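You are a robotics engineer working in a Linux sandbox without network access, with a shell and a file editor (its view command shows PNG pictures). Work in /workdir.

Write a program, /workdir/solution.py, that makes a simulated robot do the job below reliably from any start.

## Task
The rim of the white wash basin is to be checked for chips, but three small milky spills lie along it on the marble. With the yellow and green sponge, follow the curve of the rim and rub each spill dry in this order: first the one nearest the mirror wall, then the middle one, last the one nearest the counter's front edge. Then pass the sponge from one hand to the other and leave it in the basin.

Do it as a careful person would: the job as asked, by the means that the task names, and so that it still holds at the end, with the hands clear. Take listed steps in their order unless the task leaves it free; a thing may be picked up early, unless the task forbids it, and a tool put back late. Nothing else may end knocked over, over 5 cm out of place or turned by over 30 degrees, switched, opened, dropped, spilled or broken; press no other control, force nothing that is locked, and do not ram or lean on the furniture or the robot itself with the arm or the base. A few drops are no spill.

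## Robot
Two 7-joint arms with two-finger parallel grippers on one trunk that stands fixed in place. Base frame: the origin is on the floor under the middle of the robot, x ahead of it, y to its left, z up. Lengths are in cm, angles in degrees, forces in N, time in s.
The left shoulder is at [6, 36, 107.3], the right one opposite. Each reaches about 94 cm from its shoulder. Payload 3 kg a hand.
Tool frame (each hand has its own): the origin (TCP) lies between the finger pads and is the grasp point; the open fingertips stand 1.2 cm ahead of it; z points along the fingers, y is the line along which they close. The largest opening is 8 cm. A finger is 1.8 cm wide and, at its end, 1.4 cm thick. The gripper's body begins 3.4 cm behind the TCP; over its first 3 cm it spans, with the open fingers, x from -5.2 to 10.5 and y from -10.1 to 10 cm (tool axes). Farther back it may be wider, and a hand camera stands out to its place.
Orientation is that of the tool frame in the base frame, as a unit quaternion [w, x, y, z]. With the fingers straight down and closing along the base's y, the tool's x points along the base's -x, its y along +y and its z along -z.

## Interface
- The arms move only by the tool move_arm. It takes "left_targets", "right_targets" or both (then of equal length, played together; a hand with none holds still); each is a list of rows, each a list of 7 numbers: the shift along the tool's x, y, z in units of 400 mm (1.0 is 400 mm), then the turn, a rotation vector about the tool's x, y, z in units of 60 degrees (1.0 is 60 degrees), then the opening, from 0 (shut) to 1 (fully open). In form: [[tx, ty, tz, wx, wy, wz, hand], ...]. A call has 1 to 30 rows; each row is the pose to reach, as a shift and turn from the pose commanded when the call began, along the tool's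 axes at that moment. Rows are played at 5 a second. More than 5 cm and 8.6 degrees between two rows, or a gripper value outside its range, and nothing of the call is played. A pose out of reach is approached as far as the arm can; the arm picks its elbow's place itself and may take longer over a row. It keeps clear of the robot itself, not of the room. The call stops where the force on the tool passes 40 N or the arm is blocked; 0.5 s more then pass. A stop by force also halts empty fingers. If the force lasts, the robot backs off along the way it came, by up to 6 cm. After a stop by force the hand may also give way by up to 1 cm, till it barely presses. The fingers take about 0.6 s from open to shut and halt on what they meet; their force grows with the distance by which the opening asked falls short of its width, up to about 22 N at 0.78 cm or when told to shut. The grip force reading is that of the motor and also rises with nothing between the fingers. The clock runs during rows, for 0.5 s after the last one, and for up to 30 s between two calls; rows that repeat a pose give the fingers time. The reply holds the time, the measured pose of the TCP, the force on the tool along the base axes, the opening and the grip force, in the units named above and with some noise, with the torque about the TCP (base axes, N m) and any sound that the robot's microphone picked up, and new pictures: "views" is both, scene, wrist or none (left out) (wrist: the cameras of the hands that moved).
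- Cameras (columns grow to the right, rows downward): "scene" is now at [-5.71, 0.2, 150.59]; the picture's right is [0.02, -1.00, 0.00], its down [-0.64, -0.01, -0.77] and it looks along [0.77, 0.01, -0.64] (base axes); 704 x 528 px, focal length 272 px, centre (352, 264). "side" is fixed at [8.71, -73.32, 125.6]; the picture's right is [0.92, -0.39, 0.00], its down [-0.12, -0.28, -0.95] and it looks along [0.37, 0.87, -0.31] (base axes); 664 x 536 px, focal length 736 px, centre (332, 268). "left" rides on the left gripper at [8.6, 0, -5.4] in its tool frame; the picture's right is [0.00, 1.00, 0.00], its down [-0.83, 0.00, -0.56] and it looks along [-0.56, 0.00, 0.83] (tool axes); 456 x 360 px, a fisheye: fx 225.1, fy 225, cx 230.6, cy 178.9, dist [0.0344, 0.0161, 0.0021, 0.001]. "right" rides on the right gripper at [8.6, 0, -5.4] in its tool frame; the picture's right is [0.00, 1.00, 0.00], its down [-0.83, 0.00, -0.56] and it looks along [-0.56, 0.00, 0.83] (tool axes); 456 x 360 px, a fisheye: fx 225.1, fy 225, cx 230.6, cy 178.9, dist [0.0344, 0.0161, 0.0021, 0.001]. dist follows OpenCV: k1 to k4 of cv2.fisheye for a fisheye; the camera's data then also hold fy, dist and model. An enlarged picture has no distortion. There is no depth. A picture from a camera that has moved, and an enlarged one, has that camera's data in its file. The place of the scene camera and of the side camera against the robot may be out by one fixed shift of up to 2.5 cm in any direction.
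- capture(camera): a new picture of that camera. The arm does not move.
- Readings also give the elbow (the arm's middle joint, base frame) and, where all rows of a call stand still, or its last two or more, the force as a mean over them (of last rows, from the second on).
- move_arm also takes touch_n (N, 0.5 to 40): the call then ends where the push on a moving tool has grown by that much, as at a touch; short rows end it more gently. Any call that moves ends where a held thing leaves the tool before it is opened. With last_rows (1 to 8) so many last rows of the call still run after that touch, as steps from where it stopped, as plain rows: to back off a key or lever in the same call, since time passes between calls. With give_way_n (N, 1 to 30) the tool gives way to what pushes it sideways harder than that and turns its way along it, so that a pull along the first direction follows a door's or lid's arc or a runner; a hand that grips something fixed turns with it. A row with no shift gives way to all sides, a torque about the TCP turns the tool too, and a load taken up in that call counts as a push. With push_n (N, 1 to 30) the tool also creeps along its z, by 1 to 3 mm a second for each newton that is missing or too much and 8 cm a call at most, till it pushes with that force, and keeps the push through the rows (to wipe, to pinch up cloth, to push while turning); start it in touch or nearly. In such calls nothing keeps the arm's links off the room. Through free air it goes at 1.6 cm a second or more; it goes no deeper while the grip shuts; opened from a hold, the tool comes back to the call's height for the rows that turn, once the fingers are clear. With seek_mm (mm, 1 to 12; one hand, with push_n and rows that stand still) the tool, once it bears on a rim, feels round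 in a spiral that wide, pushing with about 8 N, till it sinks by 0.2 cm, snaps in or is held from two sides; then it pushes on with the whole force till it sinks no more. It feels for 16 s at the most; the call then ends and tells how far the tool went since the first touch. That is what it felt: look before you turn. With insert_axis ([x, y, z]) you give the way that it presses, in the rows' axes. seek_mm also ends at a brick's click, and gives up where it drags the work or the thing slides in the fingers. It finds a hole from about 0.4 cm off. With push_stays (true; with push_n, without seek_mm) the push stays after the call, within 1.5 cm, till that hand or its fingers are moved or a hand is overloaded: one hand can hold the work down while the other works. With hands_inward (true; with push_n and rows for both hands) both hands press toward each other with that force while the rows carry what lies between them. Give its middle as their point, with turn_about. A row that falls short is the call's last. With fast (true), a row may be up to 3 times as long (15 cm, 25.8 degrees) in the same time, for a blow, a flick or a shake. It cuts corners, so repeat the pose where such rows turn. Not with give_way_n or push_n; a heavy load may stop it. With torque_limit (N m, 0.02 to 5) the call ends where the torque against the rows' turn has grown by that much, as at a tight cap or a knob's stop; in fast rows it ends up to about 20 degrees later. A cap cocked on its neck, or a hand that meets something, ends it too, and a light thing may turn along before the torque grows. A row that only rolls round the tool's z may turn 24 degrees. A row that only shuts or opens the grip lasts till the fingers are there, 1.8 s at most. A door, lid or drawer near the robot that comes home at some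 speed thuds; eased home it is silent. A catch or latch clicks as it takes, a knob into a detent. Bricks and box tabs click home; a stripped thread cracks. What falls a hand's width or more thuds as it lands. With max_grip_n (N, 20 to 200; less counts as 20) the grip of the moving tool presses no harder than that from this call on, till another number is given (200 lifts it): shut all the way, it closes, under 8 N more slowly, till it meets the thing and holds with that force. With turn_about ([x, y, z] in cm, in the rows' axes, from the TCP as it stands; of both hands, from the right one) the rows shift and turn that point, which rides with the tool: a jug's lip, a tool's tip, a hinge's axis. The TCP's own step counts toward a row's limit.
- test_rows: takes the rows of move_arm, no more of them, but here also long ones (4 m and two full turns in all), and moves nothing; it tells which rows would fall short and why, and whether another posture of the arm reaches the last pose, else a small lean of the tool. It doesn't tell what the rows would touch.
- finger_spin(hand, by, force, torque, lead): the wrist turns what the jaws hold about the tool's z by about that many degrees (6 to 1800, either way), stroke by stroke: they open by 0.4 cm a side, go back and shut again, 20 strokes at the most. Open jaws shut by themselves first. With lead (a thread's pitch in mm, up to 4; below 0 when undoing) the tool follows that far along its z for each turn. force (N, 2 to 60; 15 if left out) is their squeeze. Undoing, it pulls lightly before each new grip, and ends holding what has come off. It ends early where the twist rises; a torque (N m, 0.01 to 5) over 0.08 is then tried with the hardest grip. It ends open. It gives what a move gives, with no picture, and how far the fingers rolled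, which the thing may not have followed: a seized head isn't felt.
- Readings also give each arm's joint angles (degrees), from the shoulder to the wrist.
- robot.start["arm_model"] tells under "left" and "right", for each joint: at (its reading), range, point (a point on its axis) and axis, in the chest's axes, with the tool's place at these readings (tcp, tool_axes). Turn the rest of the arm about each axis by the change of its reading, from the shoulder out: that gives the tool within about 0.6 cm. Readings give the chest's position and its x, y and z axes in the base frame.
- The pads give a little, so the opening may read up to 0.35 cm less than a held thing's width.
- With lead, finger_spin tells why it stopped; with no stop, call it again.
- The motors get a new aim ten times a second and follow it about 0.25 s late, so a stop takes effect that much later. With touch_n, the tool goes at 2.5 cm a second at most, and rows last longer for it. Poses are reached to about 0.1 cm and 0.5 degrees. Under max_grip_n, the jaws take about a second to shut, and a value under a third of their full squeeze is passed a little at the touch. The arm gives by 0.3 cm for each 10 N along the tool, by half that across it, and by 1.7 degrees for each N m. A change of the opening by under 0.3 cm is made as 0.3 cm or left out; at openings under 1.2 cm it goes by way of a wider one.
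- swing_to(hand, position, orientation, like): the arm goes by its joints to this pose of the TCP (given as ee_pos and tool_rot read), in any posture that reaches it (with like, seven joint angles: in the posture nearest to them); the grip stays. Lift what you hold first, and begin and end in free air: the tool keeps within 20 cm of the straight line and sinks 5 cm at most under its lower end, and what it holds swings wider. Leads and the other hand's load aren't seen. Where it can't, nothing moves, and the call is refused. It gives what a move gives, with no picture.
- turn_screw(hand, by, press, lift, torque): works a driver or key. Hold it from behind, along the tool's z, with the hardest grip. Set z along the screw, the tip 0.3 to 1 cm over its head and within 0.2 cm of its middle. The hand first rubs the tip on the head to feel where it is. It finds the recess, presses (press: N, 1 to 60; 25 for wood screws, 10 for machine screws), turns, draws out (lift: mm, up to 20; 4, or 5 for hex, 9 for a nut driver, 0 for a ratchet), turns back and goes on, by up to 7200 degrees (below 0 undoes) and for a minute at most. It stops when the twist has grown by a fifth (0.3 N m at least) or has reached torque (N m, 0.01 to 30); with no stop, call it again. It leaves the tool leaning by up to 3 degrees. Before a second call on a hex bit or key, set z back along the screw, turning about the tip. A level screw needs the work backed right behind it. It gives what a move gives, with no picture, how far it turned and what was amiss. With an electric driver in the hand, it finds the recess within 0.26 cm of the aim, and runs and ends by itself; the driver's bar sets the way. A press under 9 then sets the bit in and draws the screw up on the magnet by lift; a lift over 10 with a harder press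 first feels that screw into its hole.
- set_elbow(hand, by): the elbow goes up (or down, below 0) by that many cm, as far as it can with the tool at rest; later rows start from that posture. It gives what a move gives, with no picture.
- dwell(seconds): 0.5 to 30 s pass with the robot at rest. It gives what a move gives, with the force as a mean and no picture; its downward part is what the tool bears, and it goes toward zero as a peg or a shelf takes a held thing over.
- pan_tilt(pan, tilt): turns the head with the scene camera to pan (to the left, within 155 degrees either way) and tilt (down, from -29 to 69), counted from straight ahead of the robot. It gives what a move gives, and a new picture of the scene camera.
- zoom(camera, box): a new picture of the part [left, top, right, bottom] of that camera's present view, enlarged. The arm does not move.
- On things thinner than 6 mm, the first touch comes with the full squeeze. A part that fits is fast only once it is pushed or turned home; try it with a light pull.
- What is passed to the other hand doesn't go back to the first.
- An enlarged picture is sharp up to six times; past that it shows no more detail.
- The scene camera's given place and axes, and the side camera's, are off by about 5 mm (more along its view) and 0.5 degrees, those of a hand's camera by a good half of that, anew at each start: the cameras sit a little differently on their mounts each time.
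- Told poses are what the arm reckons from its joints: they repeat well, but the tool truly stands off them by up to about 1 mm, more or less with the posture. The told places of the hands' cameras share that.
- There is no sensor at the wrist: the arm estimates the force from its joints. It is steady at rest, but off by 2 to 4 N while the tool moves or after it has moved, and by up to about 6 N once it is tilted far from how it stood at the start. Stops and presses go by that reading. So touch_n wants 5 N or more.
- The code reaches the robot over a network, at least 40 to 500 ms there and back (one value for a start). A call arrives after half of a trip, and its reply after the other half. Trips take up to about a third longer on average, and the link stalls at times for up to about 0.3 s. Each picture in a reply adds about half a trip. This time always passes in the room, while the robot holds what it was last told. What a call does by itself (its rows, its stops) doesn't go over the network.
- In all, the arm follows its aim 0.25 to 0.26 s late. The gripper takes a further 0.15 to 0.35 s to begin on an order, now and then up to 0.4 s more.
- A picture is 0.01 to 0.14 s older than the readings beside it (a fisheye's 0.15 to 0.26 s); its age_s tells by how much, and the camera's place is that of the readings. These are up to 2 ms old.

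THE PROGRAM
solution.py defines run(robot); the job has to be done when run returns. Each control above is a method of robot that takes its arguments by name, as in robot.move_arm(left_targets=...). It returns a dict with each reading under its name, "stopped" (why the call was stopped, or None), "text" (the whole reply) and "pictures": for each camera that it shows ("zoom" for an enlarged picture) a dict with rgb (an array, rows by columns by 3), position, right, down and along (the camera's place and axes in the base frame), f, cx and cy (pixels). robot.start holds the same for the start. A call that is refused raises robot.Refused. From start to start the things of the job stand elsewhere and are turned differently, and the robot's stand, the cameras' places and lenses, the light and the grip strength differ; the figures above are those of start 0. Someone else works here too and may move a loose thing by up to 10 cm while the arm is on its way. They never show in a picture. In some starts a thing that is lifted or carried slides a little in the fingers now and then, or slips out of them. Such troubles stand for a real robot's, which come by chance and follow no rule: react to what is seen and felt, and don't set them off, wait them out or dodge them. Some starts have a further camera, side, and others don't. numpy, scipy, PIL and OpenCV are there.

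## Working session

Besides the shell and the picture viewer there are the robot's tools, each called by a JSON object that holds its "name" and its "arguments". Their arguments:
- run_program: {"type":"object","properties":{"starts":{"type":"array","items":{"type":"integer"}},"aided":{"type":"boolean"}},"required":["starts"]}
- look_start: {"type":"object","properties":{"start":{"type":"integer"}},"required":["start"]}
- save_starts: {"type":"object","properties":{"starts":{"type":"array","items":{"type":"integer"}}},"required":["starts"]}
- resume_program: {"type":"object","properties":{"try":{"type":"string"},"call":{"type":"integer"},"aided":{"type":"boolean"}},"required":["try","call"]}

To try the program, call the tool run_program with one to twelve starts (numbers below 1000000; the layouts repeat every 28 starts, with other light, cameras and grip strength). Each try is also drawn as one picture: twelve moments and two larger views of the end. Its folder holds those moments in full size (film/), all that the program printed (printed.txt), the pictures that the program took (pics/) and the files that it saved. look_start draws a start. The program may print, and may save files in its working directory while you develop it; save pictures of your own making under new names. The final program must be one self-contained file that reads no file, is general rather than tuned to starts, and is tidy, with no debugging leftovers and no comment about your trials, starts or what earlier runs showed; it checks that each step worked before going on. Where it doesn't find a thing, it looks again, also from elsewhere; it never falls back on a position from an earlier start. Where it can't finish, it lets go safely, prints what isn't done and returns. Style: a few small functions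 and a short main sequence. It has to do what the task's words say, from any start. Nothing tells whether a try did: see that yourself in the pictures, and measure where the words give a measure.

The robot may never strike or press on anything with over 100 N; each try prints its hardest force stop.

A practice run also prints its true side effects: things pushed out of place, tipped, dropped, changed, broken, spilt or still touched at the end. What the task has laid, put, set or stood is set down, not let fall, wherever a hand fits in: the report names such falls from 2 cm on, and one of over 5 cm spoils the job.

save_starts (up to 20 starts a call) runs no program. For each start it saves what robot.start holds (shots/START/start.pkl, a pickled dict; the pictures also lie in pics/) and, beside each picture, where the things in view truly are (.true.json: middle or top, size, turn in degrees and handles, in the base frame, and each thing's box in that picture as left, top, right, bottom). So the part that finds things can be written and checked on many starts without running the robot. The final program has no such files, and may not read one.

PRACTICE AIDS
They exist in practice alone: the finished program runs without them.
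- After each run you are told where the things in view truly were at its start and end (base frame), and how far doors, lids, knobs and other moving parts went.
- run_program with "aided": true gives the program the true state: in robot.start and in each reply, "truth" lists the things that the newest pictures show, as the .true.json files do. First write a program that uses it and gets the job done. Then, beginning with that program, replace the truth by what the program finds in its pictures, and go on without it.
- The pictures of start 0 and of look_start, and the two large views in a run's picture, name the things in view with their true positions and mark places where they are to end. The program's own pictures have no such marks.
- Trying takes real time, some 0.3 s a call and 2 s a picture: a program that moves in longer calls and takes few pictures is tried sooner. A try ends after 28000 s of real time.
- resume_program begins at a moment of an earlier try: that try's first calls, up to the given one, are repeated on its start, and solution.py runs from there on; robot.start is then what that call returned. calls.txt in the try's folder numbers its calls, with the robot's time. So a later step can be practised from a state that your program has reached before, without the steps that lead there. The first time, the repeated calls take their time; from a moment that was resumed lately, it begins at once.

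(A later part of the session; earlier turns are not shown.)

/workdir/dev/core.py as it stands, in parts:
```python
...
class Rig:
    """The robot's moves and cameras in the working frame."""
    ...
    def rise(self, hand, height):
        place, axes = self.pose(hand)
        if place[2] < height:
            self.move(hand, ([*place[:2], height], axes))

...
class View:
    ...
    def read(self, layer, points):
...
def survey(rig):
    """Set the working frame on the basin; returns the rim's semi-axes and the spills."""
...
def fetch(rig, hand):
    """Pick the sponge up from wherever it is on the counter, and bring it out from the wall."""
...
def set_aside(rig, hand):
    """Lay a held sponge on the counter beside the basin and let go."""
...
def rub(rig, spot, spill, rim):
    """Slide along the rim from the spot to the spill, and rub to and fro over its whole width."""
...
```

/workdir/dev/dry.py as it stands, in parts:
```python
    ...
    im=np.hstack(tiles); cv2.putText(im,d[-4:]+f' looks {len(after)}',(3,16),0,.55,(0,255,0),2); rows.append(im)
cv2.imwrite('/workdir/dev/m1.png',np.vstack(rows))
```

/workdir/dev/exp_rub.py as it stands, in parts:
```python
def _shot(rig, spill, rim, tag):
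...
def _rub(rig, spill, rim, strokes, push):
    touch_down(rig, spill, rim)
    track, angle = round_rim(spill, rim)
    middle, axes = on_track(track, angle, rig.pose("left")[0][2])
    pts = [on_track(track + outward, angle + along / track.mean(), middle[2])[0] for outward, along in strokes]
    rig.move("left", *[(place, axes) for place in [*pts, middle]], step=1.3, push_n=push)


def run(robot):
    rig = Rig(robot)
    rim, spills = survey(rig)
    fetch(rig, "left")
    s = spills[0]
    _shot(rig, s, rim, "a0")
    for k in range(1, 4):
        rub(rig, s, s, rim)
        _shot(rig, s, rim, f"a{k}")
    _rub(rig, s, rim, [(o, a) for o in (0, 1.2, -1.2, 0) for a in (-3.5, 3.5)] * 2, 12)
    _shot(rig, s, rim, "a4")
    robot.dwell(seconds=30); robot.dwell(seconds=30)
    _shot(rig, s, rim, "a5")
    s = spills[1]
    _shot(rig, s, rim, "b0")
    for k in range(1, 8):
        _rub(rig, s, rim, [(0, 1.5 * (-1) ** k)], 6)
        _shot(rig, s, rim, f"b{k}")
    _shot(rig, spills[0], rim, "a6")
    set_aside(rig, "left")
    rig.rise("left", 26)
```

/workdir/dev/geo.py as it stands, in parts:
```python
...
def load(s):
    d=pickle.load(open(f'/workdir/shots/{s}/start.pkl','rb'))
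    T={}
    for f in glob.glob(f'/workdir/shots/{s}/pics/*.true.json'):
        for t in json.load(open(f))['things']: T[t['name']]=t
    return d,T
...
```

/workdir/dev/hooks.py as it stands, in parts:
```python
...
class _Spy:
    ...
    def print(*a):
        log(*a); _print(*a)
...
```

```bash
cd /workdir && cp dev/core.py solution.py && cat > dev/film.py <<'EOF'
import sys,glob,numpy as np,cv2
fs=sorted(glob.glob(sys.argv[1]+'/*.npy')); A=[np.load(f) for f in fs]
top=[];bot=[]
for f,a in zip(fs,A):
    im=a[...,::-1].clip(0,255).astype(np.uint8).copy(); cv2.putText(im,f[-6:-4],(3,20),0,.7,(0,255,0),2); top.append(im)
    q=cv2.GaussianBlur(a[...,2],(0,0),3)/(cv2.GaussianBlur(a[...,0],(0,0),3)+1)
    bot.append(cv2.applyColorMap(((q-0.25)/0.5*255).clip(0,255).astype(np.uint8),cv2.COLORMAP_JET))
n=5; rows=[]
for i in range(0,len(top),n):
    for L in (top,bot):
        t=L[i:i+n]; t=t+[np.zeros_like(t[0])]*(n-len(t)); rows.append(np.hstack(t))
im=np.vstack(rows); s=min(1,1100/im.shape[0]); cv2.imwrite('/workdir/dev/m1.png',cv2.resize(im,None,fx=s,fy=s,interpolation=cv2.INTER_AREA))
EOF
python dev/film.py runs/020_start3013
```

```text
(no output)
```

View /workdir/dev/m1.png

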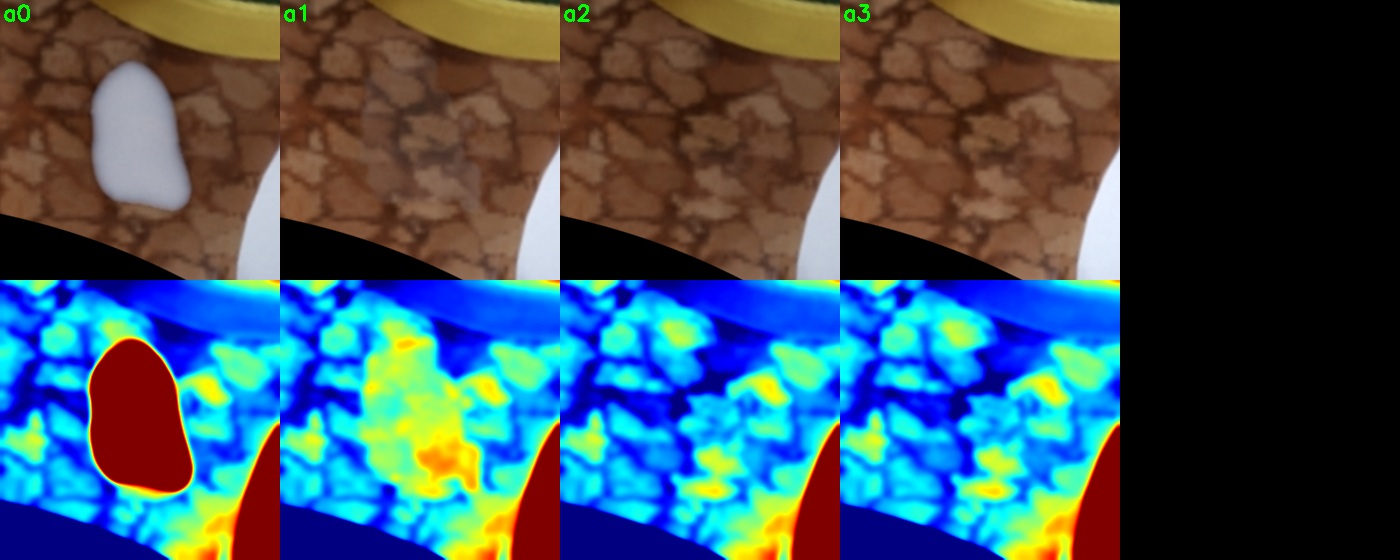

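```bash
cd /workdir && python - <<'EOF'
s=open('dev/exp_rub.py').read()
s=s[:s.index('def run(robot):')]+'''def run(robot):
    rig = Rig(robot)
    rim, spills = survey(rig)
    fetch(rig, "left")
    s = spills[0]
    _shot(rig, s, rim, "a0")
    rub(rig, s, s, rim)
    _shot(rig, s, rim, "a1")
    for k, t in enumerate((4, 10, 30)):
        robot.dwell(seconds=t)
        _shot(rig, s, rim, f"a{k + 2}")
    s = spills[1]
    for k in range(10):
        _rub(rig, s, rim, [(0, 2.5 * (-1) ** k)], 6)
        _shot(rig, s, rim, f"b{k}")
    set_aside(rig, "left")
    rig.rise("left", 26)
'''
open('dev/exp_rub.py','w').write(s)
EOF
cat dev/core.py dev/exp_rub.py > solution.py
```

```text
(no output)
```

{"name": "run_program", "arguments": {"starts": [3013], "aided": true}}

```text
start 3013: the program ran to its end; ended at 209 s after 134 calls; force stops 0; side effects: none; picture: runs/021_start3013/film.png
truly, at the start (base frame, cm): sponge middle [47.2, 22.2, 91.1]; wash basin top [51.5, -21.5, 73.8], turned 180.0 degrees; hair gel tube middle [71.2, 31.4, 101.5], turned -135.0 degrees; deodorant stick middle [71.4, 39.3, 98.5], turned -110.0 degrees; body foam can middle [76.3, 35.0, 100.3], turned -110.0 degrees; herb tonic bottle middle [75.7, 28.5, 97.9], turned -110.0 degrees; basin plug rod middle [75.4, -24.3, 95.8], slid to -0.0 (shut 0.0, open 2.0); basin hot tap middle [75.5, -13.8, 95.9], turned to 0.0 degrees (shut 0.0, open 180.0); basin cold tap middle [74.7, -34.2, 95.9], turned to 0.0 degrees (shut 0.0, open 180.0); mouthwash bottle middle [76.6, 42.5, 100.1], turned -100.0 degrees; soap pump middle [77.5, -45.2, 110.3], slid to -0.0 (shut 0.0, open 1.3); lace pattern basket middle [75.0, 39.2, 95.9], turned 173.0 degrees; dental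 floss card middle [72.0, 45.8, 96.8], turned -95.0 degrees; deodorant can middle [78.3, 49.1, 97.1], turned -100.0 degrees; green basin cloth middle [80.8, -21.7, 90.5], its own corners [[81.1, -14.8, 89.6], [80.9, -28.1, 89.6], [78.0, -28.9, 91.2], [77.3, -15.6, 91.0]], 34% lying open; liquid soap bottle middle [77.9, -45.6, 98.7], turned -125.0 degrees
truly, at the end (base frame, cm): sponge middle [44.4, 10.2, 91.1]; wash basin top [51.5, -21.5, 73.8], turned 180.0 degrees; hair gel tube middle [71.2, 31.4, 101.5], turned -135.0 degrees; ribbed rinse cup middle [79.4, 6.2, 95.8], turned 180.0 degrees; herb tonic bottle middle [75.7, 28.5, 97.9], turned -110.0 degrees; soap pump middle [77.5, -45.2, 110.3], slid to -0.0 (shut 0.0, open 1.3); hair wax tin middle [80.4, 14.5, 92.3], turned -120.0 degrees; body foam can middle [76.3, 35.0, 100.3], turned -110.0 degrees; deodorant stick middle [71.4, 39.3, 98.5], turned -110.0 degrees; basin hot tap middle [75.5, -13.8, 95.9], turned to 0.0 degrees (shut 0.0, open 180.0)
truly, parts that move: basin plug rod slides from 0 (shut) to 20 (open) mm: -0 at the start, -0 to -0 on the way, -0 at the end; basin hot tap turns from 0 (shut) to 180 (open) degrees: 0 at the start, 0 to 0 on the way, 0 at the end; basin cold tap turns from 0 (shut) to 180 (open) degrees: 0 at the start, 0 to 0 on the way, 0 at the end; soap pump slides from 0 (shut) to 13 (open) mm: -0 at the start, -0 to -0 on the way, -0 at the end; door lever turns from 0 (shut) to 35 (open) degrees: -0 at the start, -0 to -0 on the way, -0 at the end; basin plug slides from 0 (shut) to 8 (open) mm: 8 at the start, 8 to 8 on the way, 8 at the end
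a0 50.1
a1 64.6
a2 71.2
a3 83.8
a4 116.4
b0 125.5
b1 133.7
b2 142.1
b3 150.2
b4 158.5
b5 167.0
b6 175.4
b7 183.5
b8 191.5
b9 199.7
```

```bash
cd /workdir && cp dev/core.py solution.py && python dev/film.py runs/021_start3013
```

```text
(no output)
```

View /workdir/dev/m1.png

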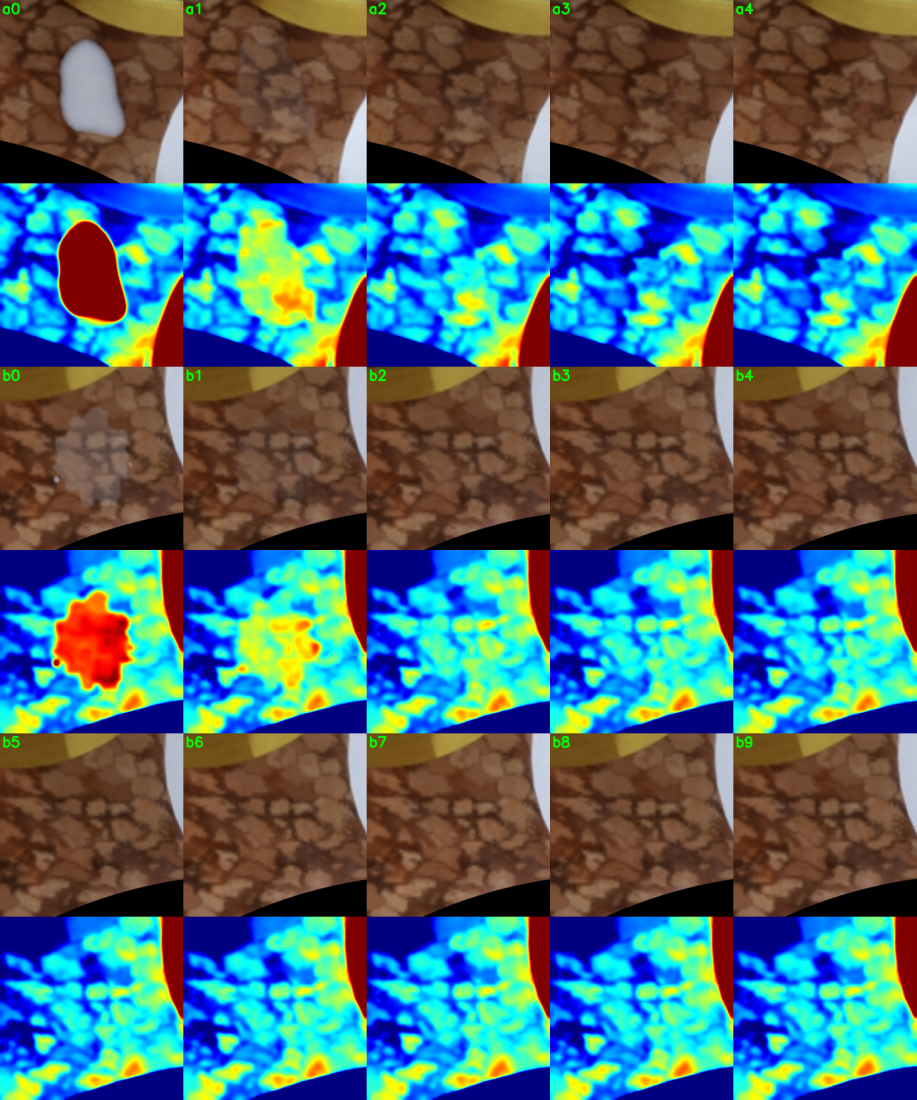

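View /workdir/runs/019_start3004/film.png

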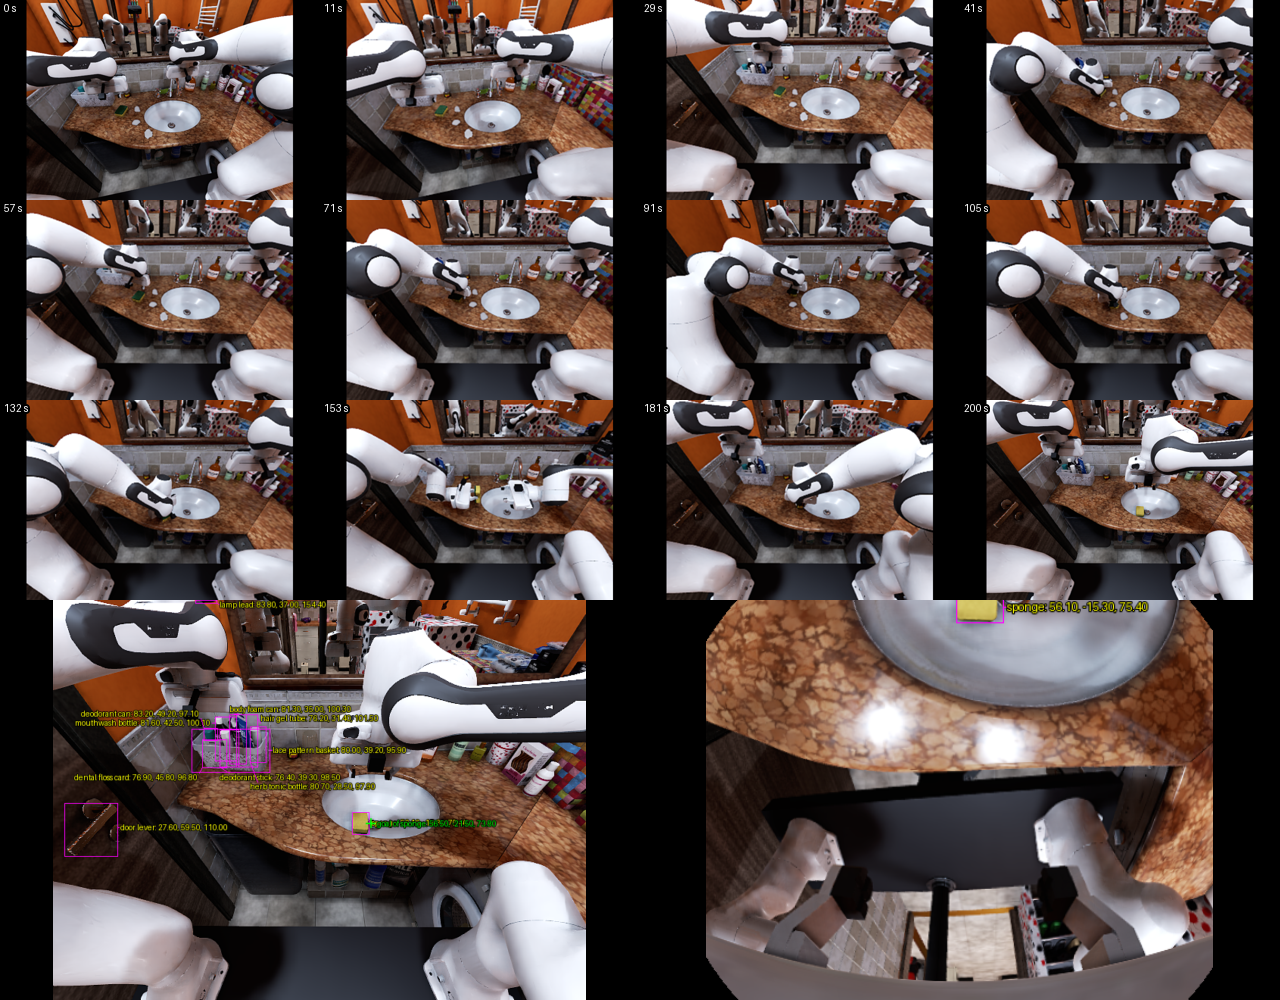

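```bash
cd /workdir && python - <<'EOF'
import glob,cv2,numpy as np
T=[]
for d in sorted(glob.glob('runs/019*')):
    f=sorted(glob.glob(d+'/film/*.png'))[-1]; im=cv2.imread(f); h,w=im.shape[:2]
    im=cv2.resize(im,(528,396)); cv2.putText(im,d[-4:]+' '+f.split('_')[-1][:-4],(5,25),0,.8,(0,255,0),2); T.append(im)
T+=[np.zeros_like(T[0])]*2
cv2.imwrite('dev/m1.png',np.vstack([np.hstack(T[i:i+3]) for i in range(0,12,3)]))
EOF
```

```text
(no output)
```

View /workdir/dev/m1.png

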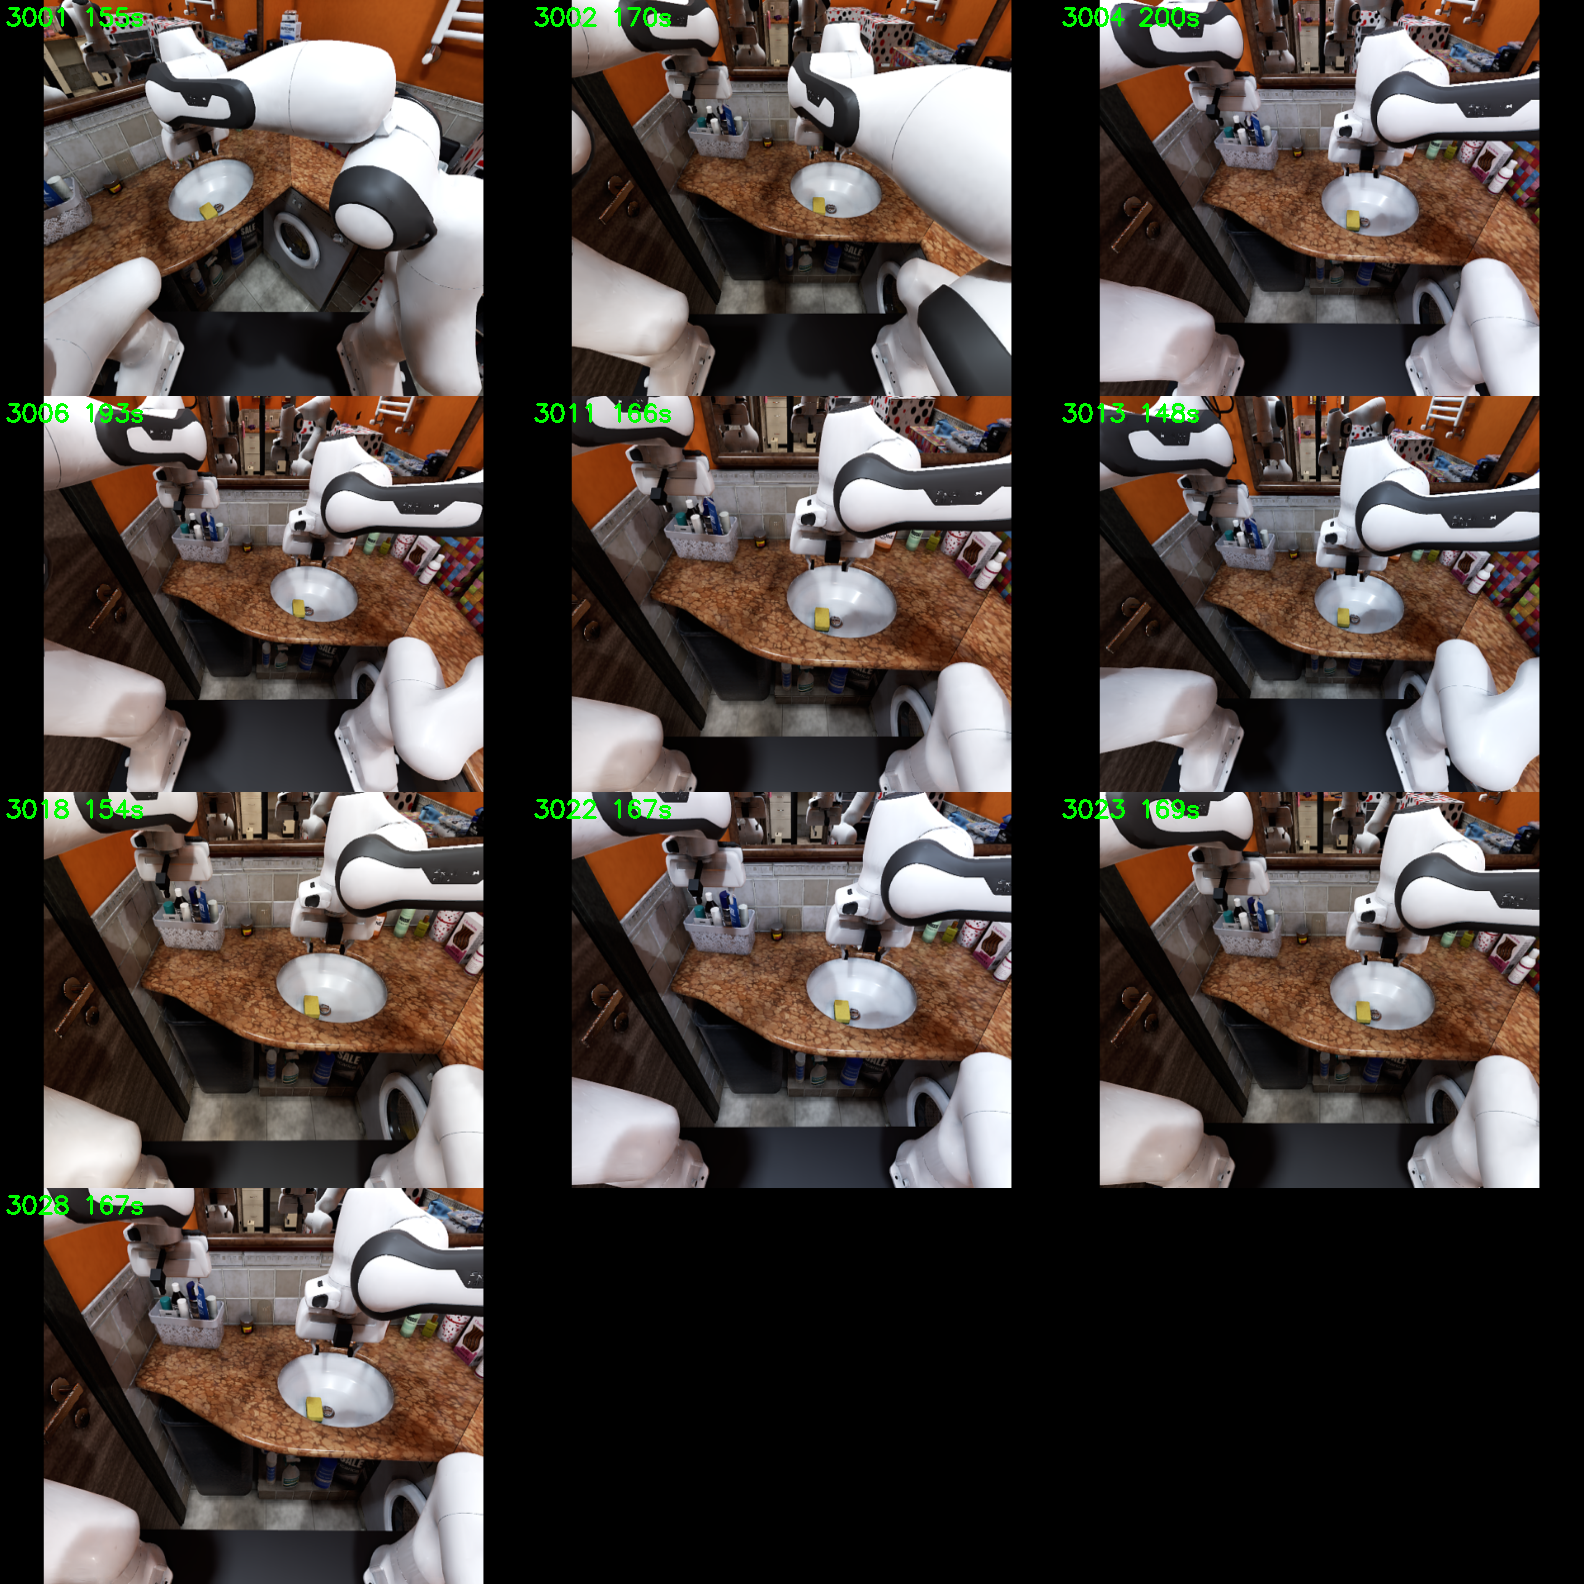

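```bash
cd /workdir && python - <<'EOF'
import glob,re,numpy as np
Z=[];G=[];F=[]
for f in sorted(glob.glob('runs/01[3-8]*/spy.txt')):
    z=[];g=[]
    for l in open(f):
        if "push_n" in l:
            m=re.search(r'p=\[(.*?)\].*F=\[(.*?)\] o=(\S+) g=(\S+)',l)
            z.append(float(m[1].split()[2])); g.append(float(m[4])); F.append(float(m[2].split(',')[2]))
    if z: Z.append((min(z),min(g),f[5:-8]))
for r in sorted(Z)[:8]: print(r)
print('weakest grips',sorted(Z,key=lambda r:r[1])[:5]); print('max g',max(r[1] for r in Z),'n',len(Z),'Fz',np.percentile(F,[0,5,50,95,100]))
for d in ('019_start3004','019_start3013','019_start3023'):
    L=[l.split() for l in open(f'runs/{d}/calls.txt') if l[0].isdigit()]
    t=np.array([float(l[1]) for l in L]); dt=np.diff(t)
    print(d,'min dt',dt.min().round(2),'longest',[(L[i+1][0],L[i+1][3],dt[i].round(1)) for i in np.argsort(-dt)[:5]])
EOF
sed -n 60,70p runs/020_start3013/calls.txt
```

```text
(1.83, 9.0, '015_start2018')
(1.86, 9.5, '017_start12')
(1.88, 8.6, '015_start2017')
(1.88, 9.5, '013_start9')
(1.89, 8.7, '016_start0')
(1.9, 9.0, '015_start2041')
(1.9, 9.1, '013_start5')
(1.9, 9.3, '014_start1025')
weakest grips [(2.06, 8.2, '015_start2016'), (2.06, 8.6, '014_start1030'), (1.88, 8.6, '015_start2017'), (1.94, 8.6, '017_start0'), (2.01, 8.6, '017_start5')]
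max g 10.8 n 49 Fz [1.5   2.605 5.2   7.095 8.4  ]
019_start3004 min dt 0.3 longest [('50', 'move_arm', np.float64(7.0)), ('59', 'move_arm', np.float64(7.0)), ('89', 'move_arm', np.float64(6.9)), ('77', 'move_arm', np.float64(6.9)), ('39', 'move_arm', np.float64(6.9))]
019_start3013 min dt 0.0 longest [('66', 'move_arm', np.float64(6.6)), ('29', 'move_arm', np.float64(6.6)), ('39', 'move_arm', np.float64(6.6)), ('48', 'move_arm', np.float64(6.6)), ('76', 'move_arm', np.float64(6.6))]
019_start3023 min dt 0.3 longest [('57', 'move_arm', np.float64(6.8)), ('29', 'move_arm', np.float64(6.8)), ('39', 'move_arm', np.float64(6.8)), ('48', 'move_arm', np.float64(6.8)), ('66', 'move_arm', np.float64(6.8))]
60 90.8 s move_arm
61 91.7 s move_arm
62 92.9 s move_arm
63 94.0 s dwell
64 94.1 s capture
65 95.5 s move_arm
66 97.5 s move_arm
67 104.0 s move_arm
68 107.7 s move_arm
```

```bash
cd /workdir && cmp solution.py dev/core.py && cmp solution.py runs/019_start3001/solution.py && echo same; python - <<'EOF'
import random; random.seed(7)
print([28*random.randrange(200,35000)+l for l in (0,1,2,3,7,9,11,12,13,14,16,18,19,20,21,23,24,25)])
EOF
```

```text
same
[599816, 282409, 730102, 94195, 138523, 178313, 676631, 112040, 936753, 399574, 74412, 163314, 801351, 772960, 133805, 447239, 172056, 784613]
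```

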